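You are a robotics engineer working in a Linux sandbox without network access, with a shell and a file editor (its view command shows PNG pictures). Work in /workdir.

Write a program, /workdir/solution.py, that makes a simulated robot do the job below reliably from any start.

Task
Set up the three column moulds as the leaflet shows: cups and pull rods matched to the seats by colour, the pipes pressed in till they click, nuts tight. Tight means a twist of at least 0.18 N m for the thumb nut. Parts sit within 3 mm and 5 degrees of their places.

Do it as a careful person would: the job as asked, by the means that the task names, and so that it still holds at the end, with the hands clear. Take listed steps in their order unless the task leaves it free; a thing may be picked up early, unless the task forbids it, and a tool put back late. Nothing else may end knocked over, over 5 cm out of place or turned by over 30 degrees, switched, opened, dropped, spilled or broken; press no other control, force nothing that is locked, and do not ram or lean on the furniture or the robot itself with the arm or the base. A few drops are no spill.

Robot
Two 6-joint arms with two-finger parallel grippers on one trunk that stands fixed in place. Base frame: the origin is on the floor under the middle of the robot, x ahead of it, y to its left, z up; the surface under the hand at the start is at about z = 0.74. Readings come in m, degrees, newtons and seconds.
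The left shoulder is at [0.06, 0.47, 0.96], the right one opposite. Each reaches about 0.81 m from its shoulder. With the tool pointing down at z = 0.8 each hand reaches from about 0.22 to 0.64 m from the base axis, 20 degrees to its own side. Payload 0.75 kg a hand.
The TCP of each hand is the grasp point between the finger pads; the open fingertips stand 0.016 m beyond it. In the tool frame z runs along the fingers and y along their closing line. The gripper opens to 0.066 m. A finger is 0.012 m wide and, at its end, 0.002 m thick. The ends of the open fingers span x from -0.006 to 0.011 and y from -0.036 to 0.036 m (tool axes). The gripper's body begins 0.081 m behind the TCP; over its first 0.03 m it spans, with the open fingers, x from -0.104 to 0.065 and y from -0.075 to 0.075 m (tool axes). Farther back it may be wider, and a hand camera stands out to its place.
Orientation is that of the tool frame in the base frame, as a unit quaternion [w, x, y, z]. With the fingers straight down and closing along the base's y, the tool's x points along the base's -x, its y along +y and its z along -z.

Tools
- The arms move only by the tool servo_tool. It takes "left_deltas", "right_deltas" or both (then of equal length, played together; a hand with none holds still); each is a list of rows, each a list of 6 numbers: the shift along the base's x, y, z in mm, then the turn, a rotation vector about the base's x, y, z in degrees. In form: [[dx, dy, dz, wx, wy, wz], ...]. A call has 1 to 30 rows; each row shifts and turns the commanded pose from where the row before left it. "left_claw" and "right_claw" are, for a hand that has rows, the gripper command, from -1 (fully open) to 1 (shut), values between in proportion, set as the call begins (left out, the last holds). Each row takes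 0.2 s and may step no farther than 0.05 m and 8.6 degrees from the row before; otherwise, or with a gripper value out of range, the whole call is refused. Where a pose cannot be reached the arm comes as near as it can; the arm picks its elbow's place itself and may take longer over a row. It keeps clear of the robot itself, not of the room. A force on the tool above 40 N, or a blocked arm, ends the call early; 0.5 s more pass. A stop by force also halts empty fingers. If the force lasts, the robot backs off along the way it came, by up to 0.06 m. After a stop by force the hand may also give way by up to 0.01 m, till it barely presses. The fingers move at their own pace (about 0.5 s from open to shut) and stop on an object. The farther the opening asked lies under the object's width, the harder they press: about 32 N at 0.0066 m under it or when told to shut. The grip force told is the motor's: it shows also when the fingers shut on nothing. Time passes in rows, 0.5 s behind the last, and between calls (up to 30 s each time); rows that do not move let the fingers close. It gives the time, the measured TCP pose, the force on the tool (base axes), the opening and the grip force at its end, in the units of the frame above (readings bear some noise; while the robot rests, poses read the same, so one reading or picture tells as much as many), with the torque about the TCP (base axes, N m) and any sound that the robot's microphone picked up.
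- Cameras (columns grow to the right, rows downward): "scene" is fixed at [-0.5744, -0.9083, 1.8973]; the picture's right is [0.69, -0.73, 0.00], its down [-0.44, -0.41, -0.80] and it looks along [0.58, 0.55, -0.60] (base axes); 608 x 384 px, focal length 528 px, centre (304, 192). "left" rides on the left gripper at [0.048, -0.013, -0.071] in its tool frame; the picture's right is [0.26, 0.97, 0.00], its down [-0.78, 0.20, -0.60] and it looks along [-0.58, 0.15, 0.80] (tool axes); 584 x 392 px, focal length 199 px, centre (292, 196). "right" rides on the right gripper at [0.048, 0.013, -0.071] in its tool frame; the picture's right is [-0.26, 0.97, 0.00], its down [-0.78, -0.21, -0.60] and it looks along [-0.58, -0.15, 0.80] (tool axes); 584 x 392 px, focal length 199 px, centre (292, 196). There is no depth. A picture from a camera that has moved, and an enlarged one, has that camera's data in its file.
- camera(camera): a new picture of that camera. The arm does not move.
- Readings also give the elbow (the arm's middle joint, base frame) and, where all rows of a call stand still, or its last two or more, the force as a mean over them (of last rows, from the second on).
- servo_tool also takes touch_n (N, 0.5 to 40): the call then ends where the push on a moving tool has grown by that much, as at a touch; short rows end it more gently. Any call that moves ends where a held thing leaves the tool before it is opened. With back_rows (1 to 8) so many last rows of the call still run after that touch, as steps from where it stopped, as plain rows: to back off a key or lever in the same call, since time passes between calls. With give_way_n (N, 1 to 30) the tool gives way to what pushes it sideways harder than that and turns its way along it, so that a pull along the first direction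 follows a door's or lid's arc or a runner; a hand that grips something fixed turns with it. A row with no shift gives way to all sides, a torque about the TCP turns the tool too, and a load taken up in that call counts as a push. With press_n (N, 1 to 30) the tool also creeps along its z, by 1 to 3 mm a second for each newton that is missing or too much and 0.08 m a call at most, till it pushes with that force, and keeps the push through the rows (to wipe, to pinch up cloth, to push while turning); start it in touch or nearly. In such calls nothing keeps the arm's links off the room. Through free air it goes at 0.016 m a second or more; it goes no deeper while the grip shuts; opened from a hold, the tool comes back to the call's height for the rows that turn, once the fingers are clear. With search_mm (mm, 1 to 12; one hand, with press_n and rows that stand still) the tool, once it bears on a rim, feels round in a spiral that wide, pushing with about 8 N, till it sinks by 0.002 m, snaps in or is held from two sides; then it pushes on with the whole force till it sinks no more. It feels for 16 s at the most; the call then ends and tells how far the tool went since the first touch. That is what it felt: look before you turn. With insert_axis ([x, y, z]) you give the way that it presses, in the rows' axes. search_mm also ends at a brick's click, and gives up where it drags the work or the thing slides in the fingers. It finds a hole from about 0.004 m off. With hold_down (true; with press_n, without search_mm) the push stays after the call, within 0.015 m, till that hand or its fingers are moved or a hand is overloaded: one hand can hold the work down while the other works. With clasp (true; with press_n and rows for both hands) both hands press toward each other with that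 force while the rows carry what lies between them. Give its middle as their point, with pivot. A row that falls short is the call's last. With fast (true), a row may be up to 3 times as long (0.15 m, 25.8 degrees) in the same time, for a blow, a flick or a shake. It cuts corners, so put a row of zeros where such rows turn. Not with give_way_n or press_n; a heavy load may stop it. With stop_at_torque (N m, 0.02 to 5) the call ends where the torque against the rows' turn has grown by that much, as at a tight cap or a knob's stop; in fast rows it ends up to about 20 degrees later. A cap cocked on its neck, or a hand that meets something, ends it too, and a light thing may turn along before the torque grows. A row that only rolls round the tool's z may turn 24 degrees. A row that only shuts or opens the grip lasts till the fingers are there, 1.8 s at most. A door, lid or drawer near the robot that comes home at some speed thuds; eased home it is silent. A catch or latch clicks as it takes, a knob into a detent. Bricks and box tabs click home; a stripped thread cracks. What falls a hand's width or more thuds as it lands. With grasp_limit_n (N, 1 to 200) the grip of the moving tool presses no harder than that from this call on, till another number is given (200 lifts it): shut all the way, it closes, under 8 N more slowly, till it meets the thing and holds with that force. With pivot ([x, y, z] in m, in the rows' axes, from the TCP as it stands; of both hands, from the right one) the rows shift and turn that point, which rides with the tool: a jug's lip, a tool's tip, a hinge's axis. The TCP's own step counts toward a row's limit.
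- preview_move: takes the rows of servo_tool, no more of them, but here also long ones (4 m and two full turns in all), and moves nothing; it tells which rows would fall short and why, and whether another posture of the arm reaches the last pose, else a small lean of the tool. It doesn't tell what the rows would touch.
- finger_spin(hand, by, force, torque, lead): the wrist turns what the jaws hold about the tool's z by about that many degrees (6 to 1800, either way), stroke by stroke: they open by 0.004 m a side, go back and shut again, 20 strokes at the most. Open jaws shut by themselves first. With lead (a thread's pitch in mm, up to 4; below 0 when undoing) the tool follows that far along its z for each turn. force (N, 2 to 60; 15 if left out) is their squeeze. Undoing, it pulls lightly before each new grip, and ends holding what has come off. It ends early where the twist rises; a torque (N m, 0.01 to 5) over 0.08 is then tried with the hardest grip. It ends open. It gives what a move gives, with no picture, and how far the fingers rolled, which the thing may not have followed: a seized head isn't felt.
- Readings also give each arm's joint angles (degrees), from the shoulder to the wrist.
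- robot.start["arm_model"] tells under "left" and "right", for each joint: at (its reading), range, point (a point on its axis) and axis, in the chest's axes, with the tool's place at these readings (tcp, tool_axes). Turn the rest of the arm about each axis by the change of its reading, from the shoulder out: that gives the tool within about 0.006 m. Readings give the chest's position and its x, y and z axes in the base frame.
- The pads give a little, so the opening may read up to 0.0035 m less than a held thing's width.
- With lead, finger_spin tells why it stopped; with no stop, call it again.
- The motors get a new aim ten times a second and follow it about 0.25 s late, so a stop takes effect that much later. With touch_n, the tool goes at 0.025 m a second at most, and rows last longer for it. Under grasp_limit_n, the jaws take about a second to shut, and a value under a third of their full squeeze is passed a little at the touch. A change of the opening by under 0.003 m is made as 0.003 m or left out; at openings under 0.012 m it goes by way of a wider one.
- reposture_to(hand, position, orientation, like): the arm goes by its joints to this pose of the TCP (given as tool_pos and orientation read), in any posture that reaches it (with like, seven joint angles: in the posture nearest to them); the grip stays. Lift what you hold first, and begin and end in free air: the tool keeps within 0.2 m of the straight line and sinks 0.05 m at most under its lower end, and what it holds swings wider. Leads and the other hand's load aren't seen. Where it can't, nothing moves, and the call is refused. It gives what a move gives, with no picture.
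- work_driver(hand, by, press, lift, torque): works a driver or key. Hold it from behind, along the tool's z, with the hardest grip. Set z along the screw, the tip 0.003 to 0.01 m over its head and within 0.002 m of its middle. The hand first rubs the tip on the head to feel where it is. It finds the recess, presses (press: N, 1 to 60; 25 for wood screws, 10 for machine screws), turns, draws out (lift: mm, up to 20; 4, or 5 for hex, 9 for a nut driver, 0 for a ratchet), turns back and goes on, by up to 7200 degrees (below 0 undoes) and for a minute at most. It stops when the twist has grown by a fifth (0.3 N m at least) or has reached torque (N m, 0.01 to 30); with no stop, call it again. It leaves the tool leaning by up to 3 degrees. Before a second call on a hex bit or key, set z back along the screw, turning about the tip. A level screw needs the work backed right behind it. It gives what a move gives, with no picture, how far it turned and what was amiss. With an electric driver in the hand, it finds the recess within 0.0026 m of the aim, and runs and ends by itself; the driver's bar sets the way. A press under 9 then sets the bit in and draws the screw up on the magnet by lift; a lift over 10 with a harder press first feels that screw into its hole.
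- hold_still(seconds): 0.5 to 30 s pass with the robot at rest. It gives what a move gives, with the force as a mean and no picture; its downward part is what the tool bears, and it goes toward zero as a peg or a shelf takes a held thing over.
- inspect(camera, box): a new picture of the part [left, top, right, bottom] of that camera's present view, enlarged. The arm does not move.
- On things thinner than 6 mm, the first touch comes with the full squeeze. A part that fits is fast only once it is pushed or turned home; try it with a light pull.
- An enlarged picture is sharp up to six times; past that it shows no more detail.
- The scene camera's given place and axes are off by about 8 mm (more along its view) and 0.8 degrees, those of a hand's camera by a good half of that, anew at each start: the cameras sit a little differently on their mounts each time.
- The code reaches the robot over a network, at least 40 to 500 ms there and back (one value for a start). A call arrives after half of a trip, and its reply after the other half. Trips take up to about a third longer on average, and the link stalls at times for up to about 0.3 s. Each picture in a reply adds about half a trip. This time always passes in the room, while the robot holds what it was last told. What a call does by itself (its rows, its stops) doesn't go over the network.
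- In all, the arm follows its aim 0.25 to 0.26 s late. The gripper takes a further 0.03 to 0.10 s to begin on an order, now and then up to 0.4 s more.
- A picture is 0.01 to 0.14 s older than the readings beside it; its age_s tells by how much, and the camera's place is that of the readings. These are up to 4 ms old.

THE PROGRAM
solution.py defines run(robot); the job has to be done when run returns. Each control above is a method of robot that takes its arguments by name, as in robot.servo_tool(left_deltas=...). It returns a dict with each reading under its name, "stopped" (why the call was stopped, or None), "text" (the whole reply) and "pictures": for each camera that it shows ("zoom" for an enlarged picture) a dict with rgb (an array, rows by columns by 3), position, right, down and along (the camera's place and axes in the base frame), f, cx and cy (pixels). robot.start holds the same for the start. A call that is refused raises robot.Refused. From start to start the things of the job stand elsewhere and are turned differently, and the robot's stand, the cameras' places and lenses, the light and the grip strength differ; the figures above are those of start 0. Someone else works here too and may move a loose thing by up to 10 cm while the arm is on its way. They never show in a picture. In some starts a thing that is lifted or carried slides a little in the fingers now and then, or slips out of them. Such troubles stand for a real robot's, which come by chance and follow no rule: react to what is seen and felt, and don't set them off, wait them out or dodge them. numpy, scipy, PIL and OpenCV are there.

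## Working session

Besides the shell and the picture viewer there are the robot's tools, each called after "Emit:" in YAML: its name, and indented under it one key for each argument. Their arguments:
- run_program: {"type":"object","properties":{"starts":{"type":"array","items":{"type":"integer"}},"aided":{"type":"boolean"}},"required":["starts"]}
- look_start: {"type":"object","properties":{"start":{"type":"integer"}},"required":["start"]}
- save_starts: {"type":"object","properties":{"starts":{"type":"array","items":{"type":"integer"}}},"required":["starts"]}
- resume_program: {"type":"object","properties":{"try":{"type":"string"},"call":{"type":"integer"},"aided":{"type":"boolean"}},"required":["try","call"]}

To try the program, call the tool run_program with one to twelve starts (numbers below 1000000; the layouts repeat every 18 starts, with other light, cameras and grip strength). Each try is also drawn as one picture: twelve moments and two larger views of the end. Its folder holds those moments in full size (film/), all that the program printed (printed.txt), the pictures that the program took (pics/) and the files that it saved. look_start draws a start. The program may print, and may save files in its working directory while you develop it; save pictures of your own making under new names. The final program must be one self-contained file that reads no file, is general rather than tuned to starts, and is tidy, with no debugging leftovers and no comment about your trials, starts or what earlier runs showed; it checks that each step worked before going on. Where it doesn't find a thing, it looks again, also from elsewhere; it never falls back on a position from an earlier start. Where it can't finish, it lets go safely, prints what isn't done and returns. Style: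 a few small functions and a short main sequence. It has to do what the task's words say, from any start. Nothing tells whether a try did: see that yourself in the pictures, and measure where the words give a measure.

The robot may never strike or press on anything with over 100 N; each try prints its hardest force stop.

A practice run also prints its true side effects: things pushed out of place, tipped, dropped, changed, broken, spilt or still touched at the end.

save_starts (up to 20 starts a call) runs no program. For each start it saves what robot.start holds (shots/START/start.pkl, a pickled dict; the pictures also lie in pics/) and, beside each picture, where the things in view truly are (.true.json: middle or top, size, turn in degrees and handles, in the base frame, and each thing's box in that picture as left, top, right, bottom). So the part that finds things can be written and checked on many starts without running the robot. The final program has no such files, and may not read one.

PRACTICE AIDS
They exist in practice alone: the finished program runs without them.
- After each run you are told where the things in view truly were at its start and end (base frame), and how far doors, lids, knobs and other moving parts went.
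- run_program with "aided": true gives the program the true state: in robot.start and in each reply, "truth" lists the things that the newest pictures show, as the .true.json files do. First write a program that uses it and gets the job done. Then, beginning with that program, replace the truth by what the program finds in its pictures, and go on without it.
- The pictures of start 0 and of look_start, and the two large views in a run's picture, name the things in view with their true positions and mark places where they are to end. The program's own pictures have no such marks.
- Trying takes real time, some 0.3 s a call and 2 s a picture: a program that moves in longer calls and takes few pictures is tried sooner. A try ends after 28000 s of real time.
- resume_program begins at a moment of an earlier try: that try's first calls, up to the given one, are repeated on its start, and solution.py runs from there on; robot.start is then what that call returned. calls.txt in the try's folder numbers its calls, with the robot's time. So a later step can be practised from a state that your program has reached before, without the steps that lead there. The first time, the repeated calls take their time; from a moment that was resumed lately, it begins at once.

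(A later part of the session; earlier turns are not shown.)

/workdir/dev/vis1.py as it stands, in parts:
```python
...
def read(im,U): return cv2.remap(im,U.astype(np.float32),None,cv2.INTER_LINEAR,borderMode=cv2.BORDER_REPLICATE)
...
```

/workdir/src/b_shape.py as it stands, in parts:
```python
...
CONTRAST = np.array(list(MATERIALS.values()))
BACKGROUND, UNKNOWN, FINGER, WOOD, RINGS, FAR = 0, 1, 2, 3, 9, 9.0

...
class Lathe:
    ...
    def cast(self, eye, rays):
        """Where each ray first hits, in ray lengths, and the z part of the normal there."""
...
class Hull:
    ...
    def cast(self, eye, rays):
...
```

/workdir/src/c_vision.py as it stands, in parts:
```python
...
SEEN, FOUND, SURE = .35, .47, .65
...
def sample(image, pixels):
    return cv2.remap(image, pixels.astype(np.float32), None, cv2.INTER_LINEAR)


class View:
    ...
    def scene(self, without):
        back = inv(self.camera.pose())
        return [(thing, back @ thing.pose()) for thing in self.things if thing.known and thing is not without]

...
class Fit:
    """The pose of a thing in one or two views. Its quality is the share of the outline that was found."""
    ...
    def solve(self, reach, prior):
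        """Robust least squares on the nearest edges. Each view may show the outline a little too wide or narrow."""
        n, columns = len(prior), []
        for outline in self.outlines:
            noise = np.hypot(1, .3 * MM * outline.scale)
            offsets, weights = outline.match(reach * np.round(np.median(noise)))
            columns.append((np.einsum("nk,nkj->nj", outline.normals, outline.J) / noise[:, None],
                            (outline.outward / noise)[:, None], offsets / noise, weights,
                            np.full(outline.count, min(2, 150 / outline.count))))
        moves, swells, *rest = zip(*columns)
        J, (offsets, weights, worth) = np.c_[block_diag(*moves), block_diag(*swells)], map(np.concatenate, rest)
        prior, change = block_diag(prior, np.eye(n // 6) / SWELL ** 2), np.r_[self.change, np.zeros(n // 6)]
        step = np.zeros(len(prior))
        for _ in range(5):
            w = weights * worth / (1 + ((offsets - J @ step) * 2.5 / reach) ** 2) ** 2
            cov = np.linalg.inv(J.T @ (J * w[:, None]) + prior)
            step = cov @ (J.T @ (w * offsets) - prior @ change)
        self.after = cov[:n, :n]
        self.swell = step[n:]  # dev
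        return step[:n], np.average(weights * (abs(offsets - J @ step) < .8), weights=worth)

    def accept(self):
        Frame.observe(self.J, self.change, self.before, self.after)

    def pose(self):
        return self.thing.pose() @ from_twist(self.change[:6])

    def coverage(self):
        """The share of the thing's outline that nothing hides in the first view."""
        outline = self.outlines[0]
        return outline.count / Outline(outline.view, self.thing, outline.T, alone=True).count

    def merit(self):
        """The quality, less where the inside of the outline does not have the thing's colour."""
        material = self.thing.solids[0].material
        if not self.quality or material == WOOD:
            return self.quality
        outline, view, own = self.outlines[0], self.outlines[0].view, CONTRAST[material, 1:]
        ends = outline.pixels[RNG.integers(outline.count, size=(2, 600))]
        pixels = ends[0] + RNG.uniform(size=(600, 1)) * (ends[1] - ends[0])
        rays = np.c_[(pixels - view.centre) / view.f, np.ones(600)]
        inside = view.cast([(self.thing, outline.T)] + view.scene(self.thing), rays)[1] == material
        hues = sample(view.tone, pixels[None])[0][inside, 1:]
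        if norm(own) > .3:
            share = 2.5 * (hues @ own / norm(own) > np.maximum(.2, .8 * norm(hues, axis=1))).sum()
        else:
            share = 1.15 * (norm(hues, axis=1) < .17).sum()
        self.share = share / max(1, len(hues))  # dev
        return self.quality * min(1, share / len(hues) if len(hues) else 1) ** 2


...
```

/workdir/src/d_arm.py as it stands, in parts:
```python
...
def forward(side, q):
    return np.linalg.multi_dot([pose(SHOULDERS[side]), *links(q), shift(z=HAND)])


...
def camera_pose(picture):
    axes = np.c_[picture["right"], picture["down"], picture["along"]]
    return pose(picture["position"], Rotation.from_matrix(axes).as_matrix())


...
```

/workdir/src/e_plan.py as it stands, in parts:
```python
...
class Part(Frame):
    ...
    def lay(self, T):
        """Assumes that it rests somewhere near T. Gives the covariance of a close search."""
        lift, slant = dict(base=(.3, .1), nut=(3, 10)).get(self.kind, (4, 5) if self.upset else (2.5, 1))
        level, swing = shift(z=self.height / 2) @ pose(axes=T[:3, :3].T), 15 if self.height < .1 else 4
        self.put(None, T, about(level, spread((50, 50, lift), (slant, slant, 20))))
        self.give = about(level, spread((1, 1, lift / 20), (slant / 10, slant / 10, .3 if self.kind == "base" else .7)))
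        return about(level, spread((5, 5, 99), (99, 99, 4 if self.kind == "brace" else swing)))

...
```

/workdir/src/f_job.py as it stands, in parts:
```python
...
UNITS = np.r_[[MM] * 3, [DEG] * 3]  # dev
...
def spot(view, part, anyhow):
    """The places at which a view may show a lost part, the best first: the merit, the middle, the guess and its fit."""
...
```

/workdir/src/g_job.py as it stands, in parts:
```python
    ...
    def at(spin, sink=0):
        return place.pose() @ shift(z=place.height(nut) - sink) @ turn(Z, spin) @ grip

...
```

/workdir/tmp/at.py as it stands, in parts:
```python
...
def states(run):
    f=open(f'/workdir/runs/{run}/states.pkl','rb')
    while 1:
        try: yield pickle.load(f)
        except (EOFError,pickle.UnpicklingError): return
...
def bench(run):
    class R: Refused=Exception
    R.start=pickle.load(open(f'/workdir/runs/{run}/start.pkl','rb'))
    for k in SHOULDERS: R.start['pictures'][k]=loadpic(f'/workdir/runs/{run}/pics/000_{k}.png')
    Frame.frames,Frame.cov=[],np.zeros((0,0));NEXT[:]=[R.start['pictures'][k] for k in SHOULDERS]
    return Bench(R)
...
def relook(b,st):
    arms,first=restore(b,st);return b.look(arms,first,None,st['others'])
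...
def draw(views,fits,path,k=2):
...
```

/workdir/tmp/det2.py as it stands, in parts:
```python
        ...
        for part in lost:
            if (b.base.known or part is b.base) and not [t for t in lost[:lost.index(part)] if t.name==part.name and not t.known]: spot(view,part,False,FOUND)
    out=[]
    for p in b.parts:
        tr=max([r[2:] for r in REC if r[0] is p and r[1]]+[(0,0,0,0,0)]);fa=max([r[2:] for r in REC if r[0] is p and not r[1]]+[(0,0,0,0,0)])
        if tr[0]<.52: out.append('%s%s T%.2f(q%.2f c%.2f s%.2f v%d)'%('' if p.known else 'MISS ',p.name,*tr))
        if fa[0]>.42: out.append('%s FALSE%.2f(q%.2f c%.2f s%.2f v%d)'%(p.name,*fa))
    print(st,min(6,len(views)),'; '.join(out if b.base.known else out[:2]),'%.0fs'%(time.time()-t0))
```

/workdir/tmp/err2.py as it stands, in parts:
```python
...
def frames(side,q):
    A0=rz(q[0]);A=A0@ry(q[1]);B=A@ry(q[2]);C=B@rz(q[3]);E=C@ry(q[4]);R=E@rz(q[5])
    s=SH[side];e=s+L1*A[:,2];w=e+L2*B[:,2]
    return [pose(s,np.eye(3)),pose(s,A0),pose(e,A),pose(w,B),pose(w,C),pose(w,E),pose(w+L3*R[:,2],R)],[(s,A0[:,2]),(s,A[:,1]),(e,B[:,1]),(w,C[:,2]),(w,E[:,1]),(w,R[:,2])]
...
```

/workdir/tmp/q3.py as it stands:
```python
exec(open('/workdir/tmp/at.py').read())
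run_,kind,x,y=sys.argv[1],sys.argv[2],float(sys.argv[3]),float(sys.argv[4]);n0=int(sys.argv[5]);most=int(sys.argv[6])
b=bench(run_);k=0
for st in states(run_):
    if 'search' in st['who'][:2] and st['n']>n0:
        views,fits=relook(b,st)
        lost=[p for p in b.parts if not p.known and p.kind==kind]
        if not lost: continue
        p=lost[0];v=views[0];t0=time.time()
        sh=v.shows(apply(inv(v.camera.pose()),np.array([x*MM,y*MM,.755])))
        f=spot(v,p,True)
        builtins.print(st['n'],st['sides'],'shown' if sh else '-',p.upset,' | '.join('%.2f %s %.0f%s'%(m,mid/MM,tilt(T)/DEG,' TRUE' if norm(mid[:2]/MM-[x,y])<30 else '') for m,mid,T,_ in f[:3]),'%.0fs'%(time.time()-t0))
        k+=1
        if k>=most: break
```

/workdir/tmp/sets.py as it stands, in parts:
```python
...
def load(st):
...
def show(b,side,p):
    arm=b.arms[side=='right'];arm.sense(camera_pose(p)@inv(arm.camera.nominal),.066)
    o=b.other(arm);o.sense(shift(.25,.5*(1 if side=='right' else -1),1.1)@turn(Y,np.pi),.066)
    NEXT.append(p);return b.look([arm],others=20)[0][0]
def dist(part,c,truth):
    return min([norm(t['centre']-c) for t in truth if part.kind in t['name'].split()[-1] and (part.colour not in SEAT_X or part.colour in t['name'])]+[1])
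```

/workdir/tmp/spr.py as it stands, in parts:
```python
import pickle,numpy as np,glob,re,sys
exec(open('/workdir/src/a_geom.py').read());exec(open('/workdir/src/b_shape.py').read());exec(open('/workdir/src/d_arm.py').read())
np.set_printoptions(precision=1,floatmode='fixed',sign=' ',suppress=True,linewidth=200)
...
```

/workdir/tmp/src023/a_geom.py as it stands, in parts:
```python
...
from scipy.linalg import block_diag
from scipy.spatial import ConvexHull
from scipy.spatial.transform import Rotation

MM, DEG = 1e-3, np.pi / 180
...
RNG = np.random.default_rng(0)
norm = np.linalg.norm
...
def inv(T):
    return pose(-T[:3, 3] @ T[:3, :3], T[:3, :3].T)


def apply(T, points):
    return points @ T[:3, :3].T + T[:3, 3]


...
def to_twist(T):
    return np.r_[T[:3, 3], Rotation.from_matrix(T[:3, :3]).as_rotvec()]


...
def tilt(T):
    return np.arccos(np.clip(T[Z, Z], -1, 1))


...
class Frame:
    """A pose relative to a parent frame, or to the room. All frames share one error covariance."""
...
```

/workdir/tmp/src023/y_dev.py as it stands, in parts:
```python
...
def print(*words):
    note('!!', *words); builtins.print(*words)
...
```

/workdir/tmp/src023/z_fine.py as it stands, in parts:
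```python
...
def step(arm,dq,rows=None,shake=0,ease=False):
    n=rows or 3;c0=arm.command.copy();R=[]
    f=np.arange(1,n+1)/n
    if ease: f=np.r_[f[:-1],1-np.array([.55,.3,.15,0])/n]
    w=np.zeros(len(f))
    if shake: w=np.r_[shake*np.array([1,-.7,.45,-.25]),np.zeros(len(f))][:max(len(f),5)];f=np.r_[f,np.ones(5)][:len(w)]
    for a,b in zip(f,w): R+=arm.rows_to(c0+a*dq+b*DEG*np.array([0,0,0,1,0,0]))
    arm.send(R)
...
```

View /workdir/tmp/a.png

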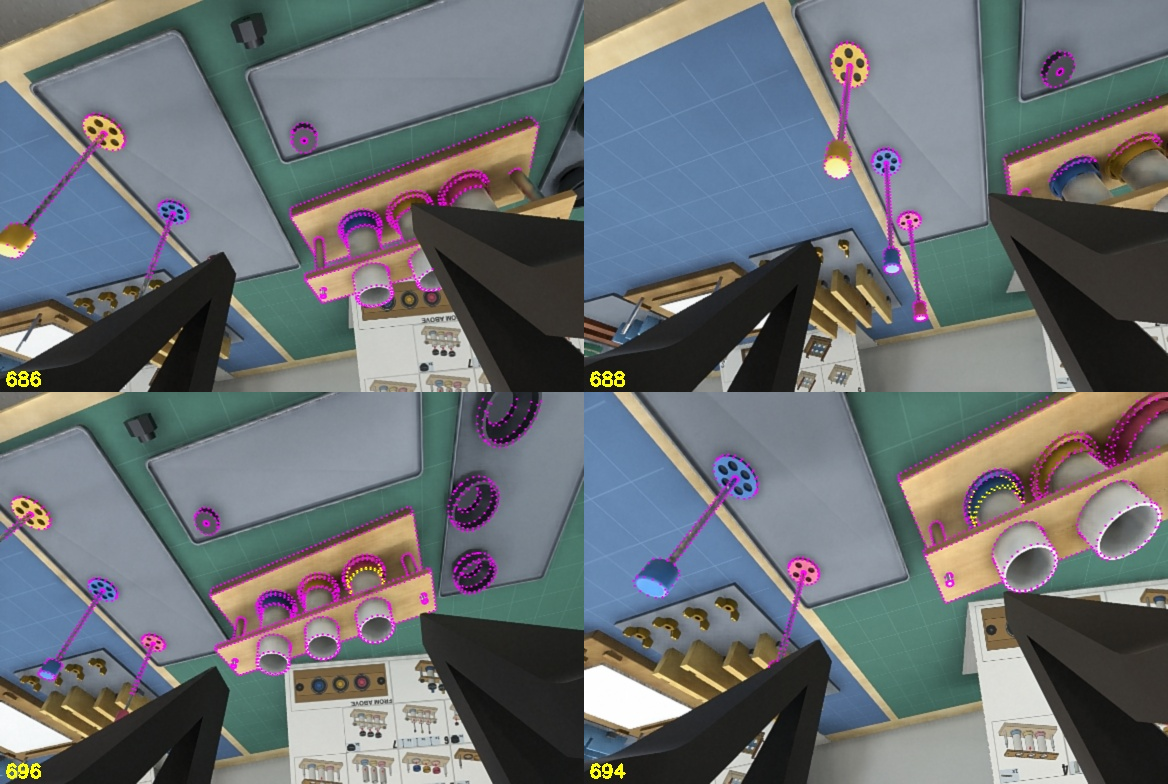

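```bash
cd /workdir; cat > tmp/q4.py <<'E'
exec(open('/workdir/tmp/at.py').read())
run_,kind=sys.argv[1],sys.argv[2];ns=list(map(int,sys.argv[3:]))
b=bench(run_);k=0;ims=[]
for st in states(run_):
    if st['n'] in ns:
        views,fits=relook(b,st)
        p=[p for p in b.parts if not p.known and p.kind==kind][0];v=views[0]
        f=spot(v,p,True)
        for m,mid,T,fit in f[:2]:
            p.lay(T);fit.merit();builtins.print(st['n'],'%.2f %s %.0f q%.2f cov%.2f share%.2f n%d'%(m,mid/MM,tilt(fit.pose())/DEG,fit.quality,fit.coverage(),fit.share,fit.count))
            draw([v],[fit],'/workdir/tmp/b.png',5);im=cv2.imread('/workdir/tmp/b.png');c=(fit.outlines[0].pixels.mean(0)*5).astype(int)
            im=cv2.copyMakeBorder(im,150,150,150,150,0);ims.append(im[c[1]:c[1]+300,c[0]:c[0]+300])
while len(ims)%4: ims.append(ims[0]*0)
cv2.imwrite('/workdir/tmp/a.png',np.vstack([np.hstack(ims[i:i+4]) for i in range(0,len(ims),4)]))
E
python3 tmp/q4.py 023_start3 nut 686 688 696 694 2>&1 | tail; cp tmp/a.png tmp/c.png;  python3 tmp/q4.py 023_start12 nut 506 510 516 520 2>&1 | tail; python3 -c "
import cv2,numpy as np
cv2.imwrite('tmp/a.png',np.vstack([cv2.imread('tmp/c.png'),cv2.imread('tmp/a.png')]))"
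```

```text
686 0.43 [ 571.1 -305.8  752.7] 5 q0.43 cov1.00 share1.05 n41
686 0.36 [ 281.8 -237.9  756.6] 90 q0.98 cov1.00 share0.62 n25
688 0.58 [ 297.8 -442.3  755.9] 75 q0.66 cov1.00 share1.10 n44
688 0.36 [ 570.7 -436.4  752.7] 3 q0.38 cov0.95 share1.10 n40
694 0.58 [ 403.1 -438.9  756.6] 58 q0.66 cov1.00 share1.13 n44
696 0.29 [ 282.2 -237.1  757. ] 90 q0.98 cov1.00 share0.57 n27
696 0.29 [ 578.9 -324.7  752.8] 2 q0.40 cov0.72 share1.02 n33
506 0.50 [424.8 -35.  757.2] 85 q0.85 cov1.00 share0.80 n24
506 0.37 [585.2 225.3 753.1] 176 q0.42 cov1.00 share1.04 n55
510 0.40 [422.3 -37.8 758. ] 83 q0.51 cov1.00 share0.94 n28
510 0.35 [573.8 220.  757.3] 91 q0.39 cov1.00 share1.02 n22
516 0.34 [581.  224.1 753.1] 175 q0.38 cov1.00 share1.06 n57
516 0.32 [576.   83.6 752.7] 8 q0.44 cov0.79 share0.97 n31
520 0.33 [419.7 -36.2 756.5] 60 q0.39 cov1.00 share1.00 n40
520 0.30 [ 323.9 -259.6  753.3] 167 q0.34 cov1.00 share1.07 n54
```

View /workdir/tmp/a.png

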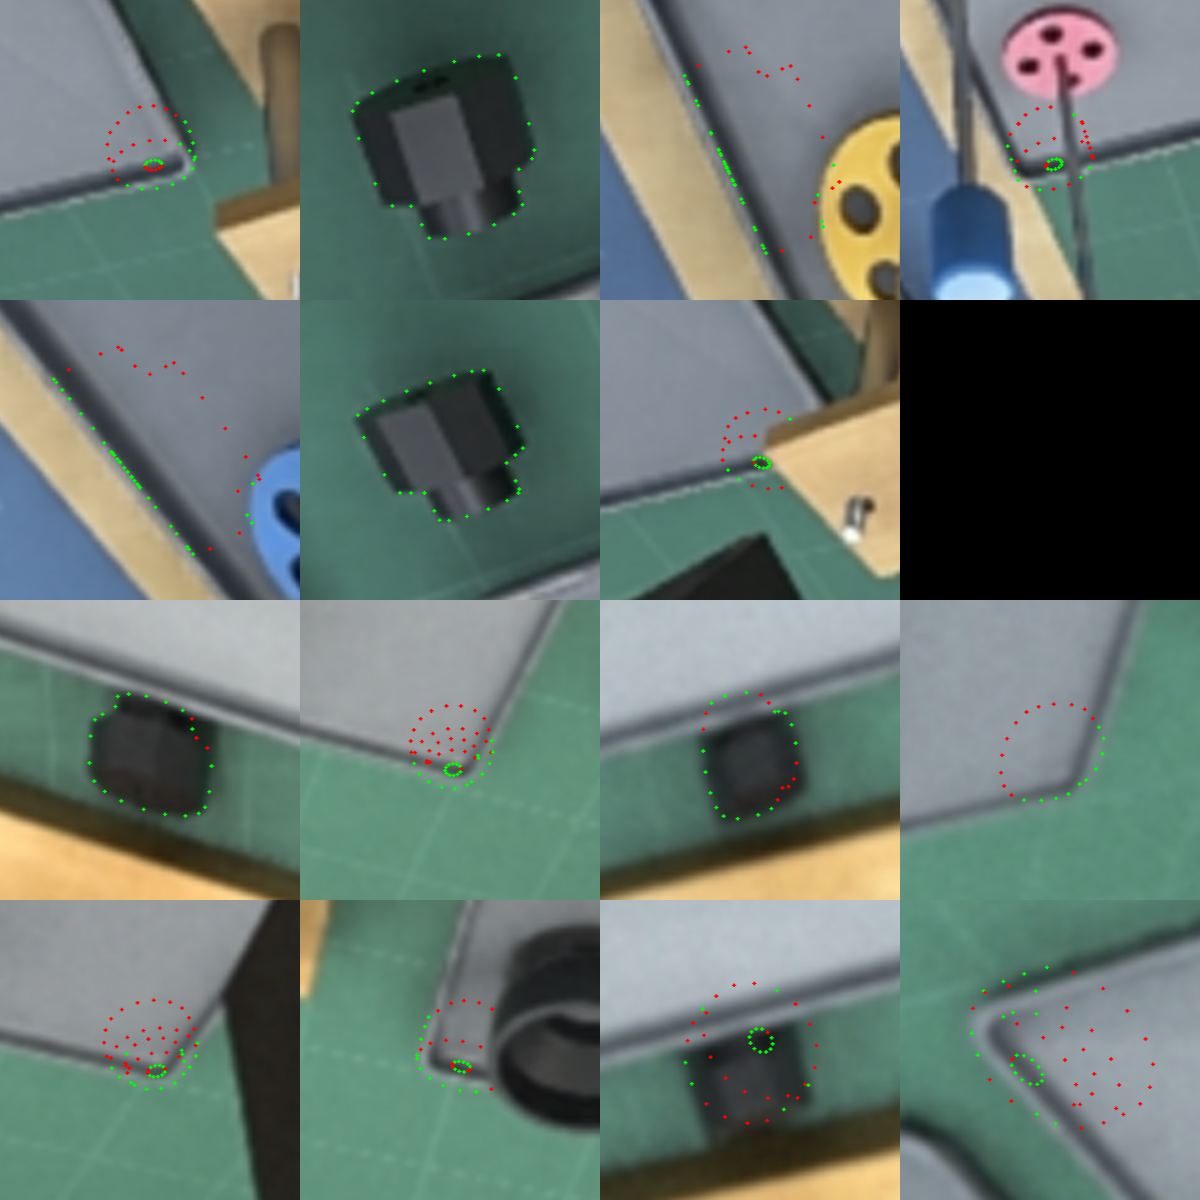

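```bash
cd /workdir; cat tmp/sets.py; cat > tmp/det3.py <<'E'
exec(open('/workdir/tmp/sets.py').read())
def note(*w): pass
_m=Fit.merit
def feats(self):
    material=self.thing.solids[0].material
    outline, view = self.outlines[0], self.outlines[0].view
    ends = outline.pixels[RNG.integers(outline.count, size=(2, 600))]
    pixels = ends[0] + RNG.uniform(size=(600, 1)) * (ends[1] - ends[0])
    rays = np.c_[(pixels - view.centre) / view.f, np.ones(600)]
    inside = view.cast([(self.thing, outline.T)] + view.scene(self.thing), rays)[1] == material
    t = sample(view.tone, pixels[None])[0][inside]
    if len(t)<10: return None
    c=outline.pixels.mean(0);o=sample(view.tone,np.clip(c+(outline.pixels-c)*1.5,0,view.size-1)[None])[0]
    return np.r_[np.percentile(t[:,0],[25,50,75])-np.median(o[:,0]),np.percentile(t[:,0],[25,50,75])-np.median(view.tone[...,0]),np.percentile(t[:,0],[50]),np.percentile(norm(t[:,1:],axis=1),[50,85])]
def merit(self):
    m=_m(self)
    if self.quality>.3 and self.thing.kind in ('nut','collar','pipe'):
        p=self.thing;c=self.coverage();d=dist(p,apply(self.pose(),[0,0,p.height/2]),truth);f=feats(self)
        if f is not None: REC.append((p.kind,d,m*c,self.quality,c,f,st,VI,apply(self.pose(),[0,0,p.height/2])))
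    return m
Fit.merit=merit;REC=[]
for st in map(int,sys.argv[1:]):
    b,views,truth=load(st);t0=time.time()
    for VI,(side,p) in enumerate(views[:4]):
        view=show(b,side,p)
        for part in [b.base,b.brace,*b.cups.values(),b.collars[0],b.pipes[0],b.nuts[0]]:
            if part.known or not (b.base.known or part is b.base): continue
            f=spot(view,part,False)
            if f and f[0][0]>FOUND and part.kind not in ('nut','collar','pipe'): part.lay(f[0][2]);f[0][3].accept();part.known=True
pickle.dump(REC,open('/workdir/tmp/rec%s.pkl'%sys.argv[1],'wb'))
E
(timeout 560 python3 tmp/det3.py 0 1 3 5 8 13 18 19 20 2>&1 | tail -3 & timeout 560 python3 tmp/det3.py 21 22 23 24 25 26 27 28 30 2>&1 | tail -3; wait)
cat > tmp/det4.py <<'E'
import pickle,numpy as np
np.set_printoptions(suppress=True,linewidth=200,precision=2)
R=pickle.load(open('tmp/rec0.pkl','rb'))+pickle.load(open('tmp/rec21.pkl','rb'))
for k in ('nut','collar','pipe'):
    for name,sel in (('true',lambda r:r[1]<.02 and r[3]*r[4]>.55),('false',lambda r:r[1]>.045 and r[2]>.33)):
        F=np.array([np.r_[r[5],r[2]] for r in R if r[0]==k and sel(r)])
        print(k,name,len(F))
        if len(F): print(np.percentile(F,[0,5,25,50,75,95,100],axis=0))
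E
python3 tmp/det4.py
```

```text
import sys,json,pickle,time,os,glob
os.chdir('/workdir/tmp');exec(open('/workdir/solution.py').read())
np.set_printoptions(suppress=True,linewidth=200,precision=2)
class R: Refused=Exception
NEXT=[];Bench.look=_look
def load(st):
    Frame.frames,Frame.cov=[],np.zeros((0,0));r=R();views=[]
    truth=json.load(open(f'/workdir/shots/{st%18}/pics/000_scene.true.json'))['things']
    if st>=18:
        D=pickle.load(open(f'/workdir/runs/020_start{st}/sur.pkl','rb'));r.start=D['start'];views=[D['views'][i][:2] for i in (3,0,1,2)]
    else:
        r.start=pickle.load(open(f'/workdir/shots/{st}/start.pkl','rb'));d=f'/workdir/runs/02{2 if st==8 else 1}_start{st}'
        log=open(d+'/log.txt').read().split('== put_cup')[0];sides=[l.split()[2] for l in log.splitlines() if l.startswith('   look')][2:]
        for side,f in zip(sides,[f for f in sorted(glob.glob(d+'/pics/*.png')) if '/000_' not in f]):
            p=json.load(open(f[:-3]+'json'));p['rgb']=cv2.imread(f)[...,::-1]
            if 'zoom' in f: views.append((side,p))
    Arm.photograph=lambda self,points=None:NEXT.pop(0)
    NEXT.extend(r.start['pictures'][k] for k in SHOULDERS)
    return Bench(r),views,truth
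def show(b,side,p):
    arm=b.arms[side=='right'];arm.sense(camera_pose(p)@inv(arm.camera.nominal),.066)
    o=b.other(arm);o.sense(shift(.25,.5*(1 if side=='right' else -1),1.1)@turn(Y,np.pi),.066)
    NEXT.append(p);return b.look([arm],others=20)[0][0]
def dist(part,c,truth):
    return min([norm(t['centre']-c) for t in truth if part.kind in t['name'].split()[-1] and (part.colour not in SEAT_X or part.colour in t['name'])]+[1])
nut true 111
[[-0.86 -0.5  -0.48 -0.81 -0.56 -0.52  4.21  0.01  0.03  0.57]
 [-0.75 -0.41 -0.38 -0.73 -0.53 -0.5   4.27  0.02  0.03  0.65]
 [-0.62 -0.28 -0.25 -0.61 -0.26 -0.24  4.46  0.04  0.05  0.76]
 [-0.51 -0.2  -0.16 -0.48 -0.19 -0.16  4.56  0.05  0.07  0.82]
 [-0.35 -0.11 -0.08 -0.31 -0.06 -0.03  4.7   0.07  0.12  0.86]
 [-0.23 -0.    0.04 -0.25  0.15  0.18  4.92  0.12  0.2   0.93]
 [-0.11  0.21  0.23 -0.14  0.18  0.2   4.95  0.13  0.24  0.98]]
nut false 157
[[-0.89 -0.73 -0.5  -1.08 -0.85 -0.67  3.82  0.01  0.01  0.33]
 [-0.76 -0.57 -0.12 -0.92 -0.74 -0.51  3.89  0.02  0.02  0.34]
 [-0.38 -0.16 -0.03 -0.72 -0.53 -0.16  4.21  0.04  0.06  0.35]
 [-0.23 -0.08  0.06 -0.37 -0.21  0.04  4.42  0.06  0.1   0.36]
 [-0.17 -0.01  0.25 -0.15  0.04  0.19  4.73  0.09  0.13  0.38]
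 [-0.09  0.09  0.57  0.08  0.25  0.43  5.    0.13  0.2   0.46]
 [-0.06  0.25  0.69  0.19  0.32  0.92  5.19  0.14  0.33  0.49]]
collar true 144
[[-1.13 -1.01 -0.71 -1.05 -0.85 -0.62  3.68  0.01  0.02  0.43]
 [-1.09 -0.94 -0.66 -0.99 -0.81 -0.56  3.76  0.02  0.03  0.5 ]
 [-1.01 -0.84 -0.56 -0.88 -0.72 -0.47  3.94  0.05  0.07  0.62]
 [-0.93 -0.76 -0.51 -0.82 -0.68 -0.41  3.98  0.08  0.1   0.66]
 [-0.88 -0.72 -0.44 -0.75 -0.59 -0.27  4.11  0.1   0.12  0.7 ]
 [-0.75 -0.59 -0.28 -0.63 -0.47 -0.15  4.27  0.15  0.18  0.78]
 [-0.68 -0.55 -0.18 -0.59 -0.44  0.23  4.38  0.16  0.19  0.79]]
collar false 0
pipe true 99
[[-0.21  0.09  0.26  0.1   0.25  0.43  4.84  0.02  0.04  0.58]
 [-0.14  0.12  0.28  0.13  0.32  0.48  4.95  0.02  0.05  0.6 ]
 [ 0.06  0.26  0.43  0.22  0.42  0.55  5.05  0.04  0.07  0.64]
 [ 0.14  0.33  0.48  0.29  0.48  0.63  5.16  0.05  0.09  0.75]
 [ 0.22  0.39  0.52  0.36  0.61  0.77  5.35  0.07  0.11  0.79]
 [ 0.45  0.63  0.75  0.56  0.74  0.87  5.49  0.09  0.14  0.89]
 [ 0.52  0.66  0.77  0.63  0.77  0.87  5.5   0.11  0.14  0.92]]
pipe false 5
[[-0.04  0.07  0.11 -0.14 -0.02  0.09  4.87  0.02  0.04  0.33]
 [-0.03  0.07  0.12 -0.06  0.07  0.16  4.95  0.02  0.05  0.33]
 [-0.01  0.08  0.14  0.23  0.4   0.45  5.27  0.02  0.09  0.33]
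 [-0.    0.09  0.19  0.23  0.43  0.47  5.28  0.03  0.09  0.34]
 [ 0.24  0.56  0.68  0.3   0.55  0.67  5.3   0.08  0.11  0.34]
 [ 0.24  0.58  0.68  0.35  0.57  0.67  5.3   0.08  0.24  0.34]
 [ 0.24  0.58  0.68  0.36  0.57  0.67  5.31  0.08  0.27  0.35]]
```

```bash
cd /workdir; python3 - <<'E'
s=open('src/c_vision.py').read()
s=s.replace('''        return step[:n], np.average(weights * (abs(offsets - J @ step) < .8), weights=worth)
''','''        self.old = np.average(weights * (abs(offsets - J @ step) < .8), weights=worth)  # dev
        crowding = np.concatenate([(cdist(outline.pixels, outline.pixels) < 4.5).sum(1) for outline in self.outlines])
        return step[:n], np.average(weights * (abs(offsets - J @ step) < .8), weights=worth / np.maximum(crowding, 2))
''')
s=s.replace("share = 1.15 * (norm(hues, axis=1) < .17).sum()","share = 1.15 * (norm(hues, axis=1) < .17 + .07 * (material != WHITE)).sum()")
open('src/c_vision.py','w').write(s)
s=open('src/a_geom.py').read()
s=s.replace("from scipy.spatial import ConvexHull\n","from scipy.spatial import ConvexHull\nfrom scipy.spatial.distance import cdist\n")
open('src/a_geom.py','w').write(s)
s=open('src/b_shape.py').read()
s=s.replace("BACKGROUND, UNKNOWN, FINGER, WOOD, RINGS, FAR = 0, 1, 2, 3, 9, 9.0","BACKGROUND, UNKNOWN, FINGER, WOOD, WHITE, RINGS, FAR = 0, 1, 2, 3, 6, 9, 9.0")
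open('src/b_shape.py','w').write(s)
E
./build y_dev.py
cat > tmp/q5.py <<'E'
exec(open('/workdir/tmp/at.py').read())
R={}
for run in sys.argv[1:]:
    b=bench(run);k=0
    for st in states(run):
        k+=1
        if k%3: continue
        views,fits=relook(b,st)
        for p,f in fits.items():
            if f.quality: R.setdefault((p.kind,'first' if Frame.frames.index(p) in st['first'][-1:] else 'other'),[]).append((f.old,f.quality))
np.set_printoptions(precision=2)
for k,x in sorted(R.items()): builtins.print(k,len(x),np.percentile(x,[2,10,50],axis=0).T.ravel())
E
(timeout 500 python3 tmp/q5.py 023_start6 023_start14 2>&1 | tail -16 > tmp/o1 & (timeout 280 python3 tmp/q3.py 023_start12 nut 431 -27 300 6; timeout 280 python3 tmp/q3.py 023_start3 nut 296 -243 300 8;timeout 280 python3 tmp/q3.py 023_start14 collar 468 -23 900 6; timeout 280 python3 tmp/q3.py 023_start10 rod 549 -400 600 8) > tmp/o2 2>&1; wait); cut -c1-200 tmp/o1 tmp/o2
```

```text
('base', 'other') 128 [0.48 0.52 0.68 0.51 0.56 0.69]
('brace', 'first') 5 [0.65 0.67 0.69 0.64 0.65 0.68]
('brace', 'other') 61 [0.46 0.51 0.64 0.45 0.51 0.64]
('collar', 'first') 16 [0.54 0.57 0.6  0.51 0.54 0.6 ]
('collar', 'other') 50 [0.18 0.48 0.65 0.22 0.5  0.68]
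('cup', 'first') 14 [0.61 0.64 0.69 0.55 0.59 0.7 ]
('cup', 'other') 104 [0.27 0.33 0.6  0.25 0.33 0.58]
('nut', 'first') 32 [0.57 0.61 0.77 0.57 0.6  0.74]
('nut', 'other') 20 [0.63 0.67 0.8  0.57 0.64 0.8 ]
('pipe', 'first') 19 [0.6  0.61 0.66 0.61 0.62 0.66]
('pipe', 'other') 109 [0.34 0.47 0.69 0.34 0.49 0.69]
('rod', 'first') 30 [0.37 0.41 0.61 0.4  0.54 0.69]
('rod', 'other') 23 [0.39 0.43 0.58 0.31 0.42 0.58]
504 ['left'] - True 0.34 [578.8 223.2 757.3] 90 | 0.32 [581.8  84.4 751.9] 0 | 0.27 [563.2 135.7 757.3] 90 11s
506 ['left'] shown True 0.72 [424.8 -35.  757.2] 90 TRUE | 0.29 [330.2 227.8 756.4] 54 11s
510 ['right'] shown True 0.55 [425.6 -37.  756.3] 54 TRUE | 0.37 [574.8 220.1 757.3] 90 12s
512 ['right'] - True 0.32 [487.8  42.7 864.1] 0 | 0.30 [429.3 -36.  757.4] 90 TRUE 8s
516 ['left'] shown True 0.35 [421.1 -33.  756.8] 54 TRUE | 0.34 [575.8  83.5 752.7] 0 | 0.31 [326.8  24.5 752.8] 0 10s
520 ['right'] shown True 0.41 [428.2 -36.6 757.2] 90 TRUE | 0.32 [ 339.7 -308.1  752.5] 0 10s
686 ['right'] shown True 0.53 [ 281.8 -237.9  756.6] 90 TRUE | 0.37 [ 571.4 -305.7  752.7] 0 8s
688 ['right'] - True 0.44 [ 297.7 -442.3  756. ] 54 | 0.28 [ 621.4 -527.2  753.1] 180 | 0.26 [ 530.4 -537.7  752.7] 0 6s
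690 ['right'] - True 0.43 [ 297.  -441.   756.4] 54 | 0.41 [ 577.1 -441.4  756.3] 54 | 0.28 [ 577.8 -307.3  753. ] 180 8s
692 ['right'] shown True 0.38 [ 282.2 -235.7  758.2] 90 TRUE | 0.28 [ 276.5 -303.4  752.8] 0 10s
694 ['right'] - True 0.46 [ 403.  -438.9  756.6] 54 | 0.27 [ 571.1 -298.4  756.2] 54 7s
696 ['right'] shown True 0.39 [ 282.2 -237.1  757. ] 90 TRUE | 0.32 [ 533.5 -522.2  752.9] 0 | 0.27 [ 494.1 -282.6  756.5] 54 10s
698 ['right'] - True 0.35 [ 498.6 -281.7  756.5] 54 | 0.34 [485.   49.9 864.9] 0 | 0.27 [572.9 109.3 757.4] 90 8s
700 ['right'] - True 0.41 [ 421.9 -442.5  757.1] 90 | 0.33 [ 572.5 -308.5  757.3] 90 6s
1077 ['right'] - True  6s
1079 ['right'] shown True 0.59 [460.6 -18.3 763.5] 59 TRUE 6s
1081 ['right'] shown True 0.57 [459.8 -18.5 765. ] 59 TRUE 9s
1083 ['right'] shown True 0.43 [459.5 -19.4 765.3] 59 TRUE 6s
1085 ['right'] shown True  7s
1087 ['right'] shown True 0.60 [460.  -18.3 764.9] 59 TRUE 7s
852 ['right'] shown True 0.46 [ 559.4 -390.6  756. ] 94 TRUE 7s
854 ['right'] shown True 0.29 [ 558.8 -388.6  756.8] 94 TRUE 4s
856 ['right'] shown True  6s
860 ['left'] - True  5s
862 ['left'] - True  6s
864 ['left'] - True  6s
868 ['right'] shown True 0.51 [ 557.9 -390.1  759. ] 94 TRUE 4s
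870 ['right'] shown True 0.39 [ 558.8 -389.8  756.2] 94 TRUE 5s
```

```bash
cd /workdir; python3 - <<'E'
s=open('src/c_vision.py').read()
s=s.replace("share = 1.15 * (norm(hues, axis=1) < .17 + .07 * (material != WHITE)).sum()","share = 1.15 * ((norm(hues, axis=1) < .17) | (np.ptp(rgb, axis=1) < 20)).sum()")
s=s.replace("""        hues = sample(view.tone, pixels[None])[0][inside, 1:]
""","""        hues, rgb = sample(view.tone, pixels[None])[0][inside, 1:], sample(view.rgb, pixels[None])[0][inside]
""")
open('src/c_vision.py','w').write(s)
s=open('src/b_shape.py').read()
s=s.replace("BACKGROUND, UNKNOWN, FINGER, WOOD, WHITE, RINGS, FAR = 0, 1, 2, 3, 6, 9, 9.0","BACKGROUND, UNKNOWN, FINGER, WOOD, RINGS, FAR = 0, 1, 2, 3, 9, 9.0")
open('src/b_shape.py','w').write(s)
s=open('tmp/det2.py').read()
s=s.replace("and not t.known]: spot(view,part,False,FOUND)","""and not t.known]:
                f=spot(view,part,False)
                if f and f[0][0]>FOUND: part.lay(f[0][2]);f[0][3].accept();part.known=True""")
s=s.replace("tr[0]<.52","tr[0]<.6").replace("fa[0]>.42","fa[0]>.38")
open('tmp/det2.py','w').write(s)
E
./build y_dev.py; timeout 280 python3 tmp/q3.py 023_start3 nut 296 -243 300 6 | cut -c1-200; tmp/dt
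```

```text
686 ['right'] shown True 0.86 [ 281.8 -237.9  756.6] 90 TRUE | 0.37 [ 571.4 -305.7  752.7] 0 | 0.32 [ 315.9 -438.1  756.4] 54 8s
688 ['right'] - True 0.43 [ 297.8 -442.2  756. ] 54 | 0.38 [ 570.1 -436.4  752.8] 0 | 0.26 [ 621.2 -527.3  753.3] 180 6s
690 ['right'] - True 0.44 [ 297.1 -441.   756.4] 54 | 0.28 [ 340.8 -445.8  752.9] 0 | 0.27 [ 577.9 -307.4  753.1] 180 8s
692 ['right'] shown True 0.79 [ 282.1 -236.8  756.8] 90 TRUE | 0.33 [ 276.4 -304.2  752.8] 0 9s
694 ['right'] - True 0.41 [ 405.2 -438.9  756.5] 54 7s
696 ['right'] shown True 0.86 [ 282.2 -237.1  757. ] 90 TRUE | 0.32 [ 494.2 -282.6  756.5] 54 | 0.31 [ 533.2 -522.1  752.8] 0 9s
0 3 blue cup T0.56(q1.00 c0.56 s2.45 v0); MISS pipe T0.28(q0.66 c0.42 s1.14 v2); MISS pipe T0.00(q0.00 c0.00 s0.00 v0); pink rod T0.50(q0.68 c0.73 s2.50 v0) 17s
1 2 collar T0.56(q0.84 c0.67 s1.15 v0); MISS pipe T0.42(q0.72 c0.58 s1.13 v0); MISS pipe T0.00(q0.00 c0.00 s0.00 v0); MISS pipe T0.00(q0.00 c0.00 s0.00 v0); blue rod T0.56(q0.76 c0.73 s2.50 v0) 17s
3 6  19s
5 4 collar T0.48(q0.75 c0.64 s1.15 v0); pipe T0.54(q0.60 c0.91 s1.11 v2) 19s
8 6 pipe T0.57(q0.66 c0.87 s1.15 v3); pipe FALSE0.39(q0.39 c1.00 s1.06 v2); pink rod T0.54(q0.80 c0.67 s2.49 v0) 28s
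13 5 nut T0.48(q0.48 c1.00 s1.15 v0) 20s
18 4 pink cup T0.50(q0.76 c0.65 s2.46 v0); yellow cup T0.56(q0.56 c1.00 s2.50 v0); pipe T0.54(q0.54 c1.00 s1.15 v3); MISS pipe T0.00(q0.00 c0.00 s0.00 v0); pink rod T0.59(q0.59 c1.00 s2.26 v1) 22s
19 4 blue cup T0.57(q0.99 c0.58 s2.42 v0); collar T0.59(q0.59 c1.00 s1.15 v2); pipe T0.59(q0.70 c0.83 s1.15 v2) 23s
20 4 MISS pipe T0.00(q0.00 c0.00 s0.00 v0); pink rod T0.54(q0.85 c0.63 s2.50 v1) 20s
21 4 brace T0.55(q0.86 c0.65 s1.00 v0); brace FALSE0.49(q0.60 c0.81 s1.00 v0); pipe T0.49(q0.64 c0.76 s1.13 v2); pink rod T0.53(q0.78 c0.68 s2.46 v1) 22s
22 4 brace FALSE0.44(q0.46 c0.96 s1.00 v0); pink cup T0.58(q0.67 c0.87 s2.03 v0); pipe T0.55(q0.61 c0.90 s1.13 v2); MISS pink rod T0.39(q0.56 c0.69 s2.49 v1); blue rod T0.00(q0.00 c0.00 s0.00 v0); blue rod FALSE0.77(q0.77 c1.00 s2.26 v1) 22s
23 4 MISS brace T0.00(q0.00 c0.00 s0.00 v0); pipe T0.58(q0.70 c0.84 s1.15 v3); MISS pink rod T0.00(q0.00 c0.00 s0.00 v0); MISS yellow rod T0.00(q0.00 c0.00 s0.00 v0); MISS blue rod T0.00(q0.00 c0.00 s0.00 v0); MISS nut T0.00(q0.00 c0.00 s0.00 v0); MISS nut T0.00(q0.00 c0.00 s0.00 v0) 31s
24 4 pipe T0.58(q0.58 c1.00 s1.14 v2); MISS pipe T0.47(q0.66 c0.71 s1.14 v3); MISS pipe T0.00(q0.00 c0.00 s0.00 v0); MISS pink rod T0.32(q0.74 c0.43 s2.50 v1); MISS blue rod T0.40(q0.76 c0.53 s2.50 v0) 28s
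25 4 brace FALSE0.46(q0.62 c0.75 s1.00 v0); blue cup T0.53(q0.83 c0.63 s2.36 v2); MISS pipe T0.00(q0.00 c0.00 s0.00 v0) 21s
26 4 base T0.56(q0.86 c0.65 s1.00 v0); pink rod T0.52(q0.78 c0.67 s2.50 v0); blue rod T0.59(q0.81 c0.73 s2.45 v0); MISS nut T0.24(q0.26 c0.93 s1.11 v0) 22s
27 4 pink rod T0.54(q0.82 c0.67 s2.46 v1) 20s
28 4 base T0.58(q0.68 c0.85 s1.00 v0); brace FALSE0.46(q0.52 c0.89 s1.00 v0); MISS pipe T0.29(q0.42 c0.68 s1.00 v2); MISS pipe T0.00(q0.00 c0.00 s0.00 v0); pink rod T0.56(q0.77 c0.72 s2.48 v1) 22s
30 4 brace T0.60(q0.94 c0.63 s1.00 v0); brace FALSE0.52(q0.64 c0.81 s1.00 v0); MISS pipe T0.00(q0.00 c0.00 s0.00 v0) 20s
```

```bash
cd /workdir; grep -n "look #7[2-4]" runs/023_start3/log.txt | cut -c1-200 | tail; W=200 ./lg 023_start3 | tail -32 | cut -c1-220; ./vw 023_start3 742 744 747 749 2>&1 | tail -1
```

```text
951:   look #724 right nut:0.09/37(1.4) rod:0.62/105(0.9) rod:0.72/57(0.6)
956:   look #728 right bas:0.95/68(0.9) rod:0.68/127(0.5) rod:0.73/106(0.4) rod:0.65/95(0.1) nut:0.89/40(0.1)
960:   look #730 right nut:0.17/40(4.4) rod:0.64/120(0.4) rod:0.75/81(0.5)
965:   look #734 right bas:1.00/62(0.4) rod:0.68/127(0.7) rod:0.73/116(0.3) rod:0.74/99(0.1) nut:0.87/40(0.1)
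969:   look #736 right nut:0.63/64(14.7) rod:0.65/129(0.3) rod:0.73/69(0.3)
971:   look #738 right nut:0.28/48(1.0) rod:0.65/101(0.4) rod:0.74/40(0.2)
976:   look #742 right bas:0.93/99(0.4) rod:0.68/128(0.3) rod:0.72/120(0.3) rod:0.74/108(0.0) nut:0.87/40(0.2)
980:   look #744 right nut:0.31/73(13.5) rod:0.78/132(0.6) rod:0.84/78(0.1) rod:0.68/44(0.4)
985:   look #747 right bas:0.58/210(35.4) rod:0.04/39(0.2) rod:0.02/75(0.3) nut:0.06/32(0.2) pip:0.61/41(0.1)
986:   look #749 left right bas:0.62/495+502(34.8) col:0.78/77(0.2) col:0.74/49+93(0.2) pip:0.72/79+68(0.4) col:0.75/139+46(0.3) cup:0.47/52+42(0.1) bra:0.72/246+255(0.2) pip:0.72/63+76(0.2) cup:0.50/
fetch nut 11.56 ('right', 48) 
 #729 t1721 R21, c: -0.35} [342.4 -471.7 803.7] F [1.8, 0.8, 2.1] o 44.9 
 look #730 right nut:0.17/40(4.4) rod:0.64/120(0.4) rod:0.75/81(0.5)
!! Trouble: the nut is not where it was
 #731 t1723 R3, c: -0.91} [342. -471.7 801.7] F [0.92, -0.03, 2.52] o 62.8 
 #732 t1727 R14} [339.6 -469.7 850.5] F [-1.9, -1.1, -5.3] o 62.8 
 #733 t1731 R14, c: -1.0} [308.7 -412.4 1022.8] F [1.1, -0.3, -3.5] o 65.8 
 look #734 right bas:1.00/62(0.4) rod:0.68/127(0.7) rod:0.73/116(0.3) rod:0.74/99(0.1) nut:0.87/40(0.1)
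found nut 0.46 [314.3 -442.7 757.3] 79.78
fetch nut 8.57 ('right', 48) 
 #735 t1744 R21, c: -0.35} [322.3 -470.5 809.3] F [1.4, -1.1, 1.8] o 44.9 
 look #736 right nut:0.63/64(14.7) rod:0.65/129(0.3) rod:0.73/69(0.3)
 #737 t1748 R13} [300.8 -469.2 783.6] F [1.9, -0.2, 3.3] o 44.9 
 look #738 right nut:0.28/48(1.0) rod:0.65/101(0.4) rod:0.74/40(0.2)
!! Trouble: the nut is not where it was
 #739 t1751 R3, c: -0.91} [299.6 -469.3 782.9] F [0.87, 0.5, 1.63] o 62.8 
 #740 t1755 R14} [300. -468.1 833.3] F [1.3, 0.3, -4.5] o 62.8 
 #741 t1760 R21, c: -1.0} [308.9 -382.6 1028.8] F [4.1, 1.3, 2.6] o 65.8 
 look #742 right bas:0.93/99(0.4) rod:0.68/128(0.3) rod:0.72/120(0.3) rod:0.74/108(0.0) nut:0.87/40(0.2)
found nut 0.36 [570.7 -437.8 752.6] 8.42
fetch nut 10.72 ('right', -36) 
 #743 t1775 R25, c: -0.35} [580.3 -453.6 788.6] F [-12.3, 1.2, 2.4] o 44.9 
 look #744 right nut:0.31/73(13.5) rod:0.78/132(0.6) rod:0.84/78(0.1) rod:0.68/44(0.4)
!! Trouble: the nut is not where it was
== withdraw None call 744 t 1775 cpu 234
 #745 t1784 R30, c: -1.0} [197.7 -498.4 1184.3] F [-1.3, 0.1, 0.8] o 65.8 
 #746 t1786 R8, c: -1.0} [308.8 -388.9 1047.4] F [1.1, 2.1, 3.1] o 65.8 
 look #747 right bas:0.58/210(35.4) rod:0.04/39(0.2) rod:0.02/75(0.3) nut:0.06/32(0.2) pip:0.61/41(0.1)
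 look #749 left right bas:0.62/495+502(34.8) col:0.78/77(0.2) col:0.74/49+93(0.2) pip:0.72/79+68(0.4) col:0.75/139+46(0.3) cup:0.47/52+42(0.1) bra:0.72/246+255(0.2) pip:0.72/63+76(0.2) cup:0.50/33+44(
!! Not in place: collar, collar, collar, pink rod, yellow rod, blue rod, nut, nut
!! The job is not finished.
== end call 749 t 1786 cpu 236 mem 216
```

```bash
cd /workdir; cat > tmp/q6.py <<'E'
exec(open('/workdir/tmp/at.py').read())
b=bench('023_start3')
_F=Fit.__init__
def init(self,*a,**k):
    _F(self,*a,**k)
    if self.thing.kind=='base' and self.count: builtins.print('  fit',round(self.quality,2),self.count,self.change/UNITS,np.sqrt(np.diag(self.before))/UNITS);FS.append(self)
Fit.__init__=init
for st in states('023_start3'):
    if st['n']==747:
        for i in range(3):
            FS=[];views,fits=relook(b,st);builtins.print({p.kind:round(f.quality,2) for p,f in fits.items()})
        draw(views,FS[:1],'/workdir/tmp/a.png')
E
python3 tmp/q6.py
```

```text
  fit 0.04 260 [ 0.  -0.1 -0.1 -0.  -0.   0. ] [1.  1.  0.9 0.2 0.2 0.2]
  fit 0.06 260 [-1.1  5.9  0.7  0.1  0.   0.9] [3.2 3.2 0.9 0.2 0.2 0.9]
  fit 0.71 260 [31.3 16.6 -0.  -0.   0.  -3.4] [10.1 10.1  1.   0.2  0.2  3. ]
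{'base': np.float64(0.71), 'rod': np.float64(0.03), 'nut': np.float64(0.04), 'pipe': np.float64(0.62)}
  fit 0.04 260 [ 0.  -0.1 -0.1 -0.  -0.   0. ] [1.  1.  0.9 0.2 0.2 0.2]
  fit 0.07 260 [-1.5  5.8  0.7  0.1  0.   0.9] [3.2 3.2 0.9 0.2 0.2 0.9]
  fit 0.71 260 [31.3 16.6 -0.  -0.   0.  -3.4] [10.1 10.1  1.   0.2  0.2  3. ]
{'base': np.float64(0.71), 'rod': np.float64(0.03), 'nut': np.float64(0.06), 'pipe': np.float64(0.62)}
  fit 0.04 260 [ 0.  -0.1 -0.1 -0.  -0.   0. ] [1.  1.  0.9 0.2 0.2 0.2]
  fit 0.08 260 [-1.7  5.9  0.7  0.1  0.   0.9] [3.2 3.2 0.9 0.2 0.2 0.9]
  fit 0.71 260 [31.3 16.6 -0.  -0.   0.  -3.4] [10.1 10.1  1.   0.2  0.2  3. ]
{'base': np.float64(0.71), 'rod': np.float64(0.03), 'nut': np.float64(0.06), 'pipe': np.float64(0.62)}
```

View /workdir/tmp/a.png

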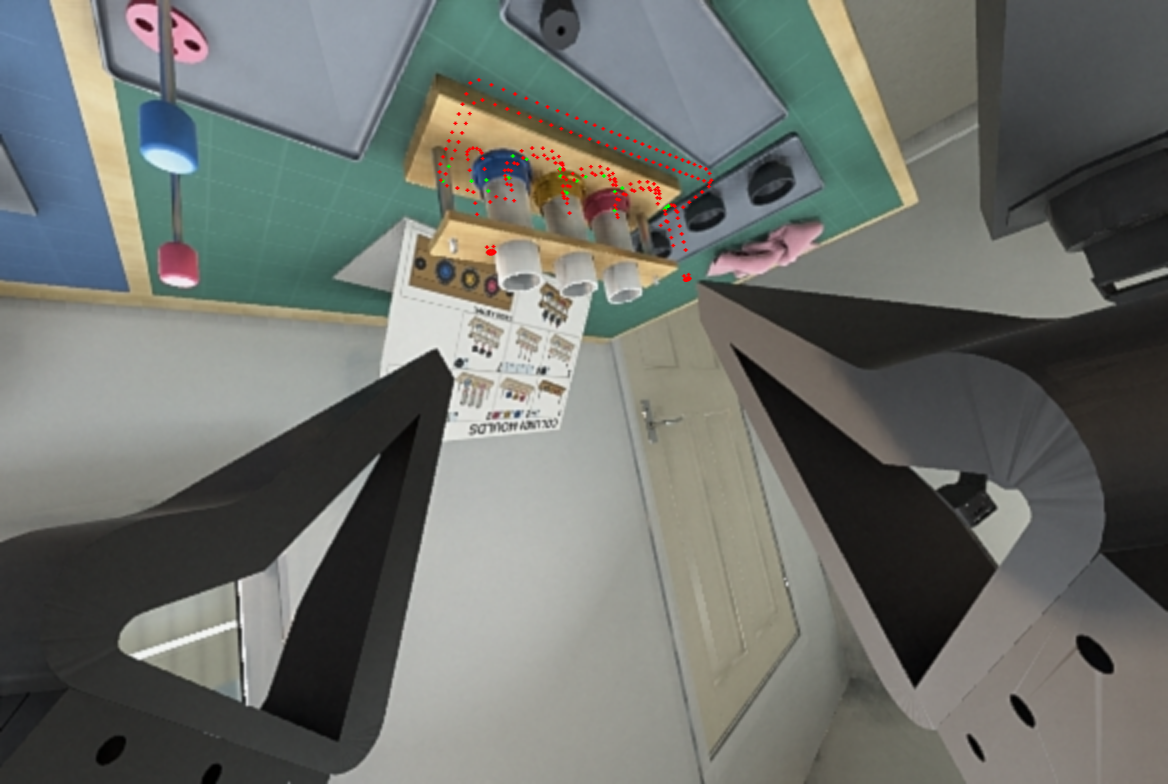

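```bash
cd /workdir; cat > tmp/q7.py <<'E'
exec(open('/workdir/tmp/at.py').read())
A=[]
for run in sys.argv[1:]:
    b=bench(run)
    for st in states(run):
        for side,p in zip(st['sides'],st['pics']):
            a=b.arms[side=='right'];d=json.load(open(p[:-4]+'.json'));q=st['arms'][side=='right'][0]
            tw=to_twist(inv(forward(side,q)@a.camera.nominal)@camera_pose(d))/UNITS
            A.append((norm(tw[:3]),norm(tw[3:]),d.get('age_s',-1)))
            if A[-1][0]>2.5 or A[-1][1]>.6: builtins.print(run,st['n'],st['who'][:2],np.round(A[-1],2),st['fits'].get(20))
np.set_printoptions(precision=2);builtins.print(np.percentile(A,[50,90,97,99,100],axis=0))
E
python3 tmp/q7.py 023_start3 023_start6 023_start10 023_start12 023_start14 | tail -40
```

```text
023_start3 698 ['search', 'recover'] [3.3 0.7 0. ] (np.float64(0.6746391337703739), 373)
023_start6 15 ['approach', 'pick'] [2.7 0.3 0.1] (np.float64(0.8331659808411734), 310)
023_start6 829 ['watch', 'sight'] [2.6 0.1 0. ] (np.float64(0.7040046640554981), 123)
023_start6 906 ['approach', 'pick'] [2.5 0.1 0.1] (np.float64(0.5863733896618432), 140)
023_start10 538 ['watch', 'measure'] [2.1 0.7 0. ] (np.float64(0.5268001383496944), 316)
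023_start10 705 ['watch', 'sight'] [3.  0.3 0. ] (np.float64(0.5391439855501926), 184)
023_start12 559 ['watch', 'set_down'] [2.7 0.6 0.1] (np.float64(0.7151785591673904), 310)
023_start14 34 ['approach', 'pick'] [2.9 0.2 0. ] (np.float64(0.5872333220033911), 232)
023_start14 36 ['approach', 'pick'] [2.5 0.1 0. ] (np.float64(0.7042604046809636), 212)
023_start14 319 ['watch', 'sight'] [2.7 0.1 0.1] (np.float64(0.5132312161929969), 462)
023_start14 1215 ['watch', 'sight'] [2.6 0.1 0. ] (np.float64(0.8452425085386042), 59)
[[0.65 0.09 0.04]
 [1.8  0.2  0.12]
 [2.28 0.29 0.14]
 [2.45 0.36 0.14]
 [3.33 0.73 0.14]]
```

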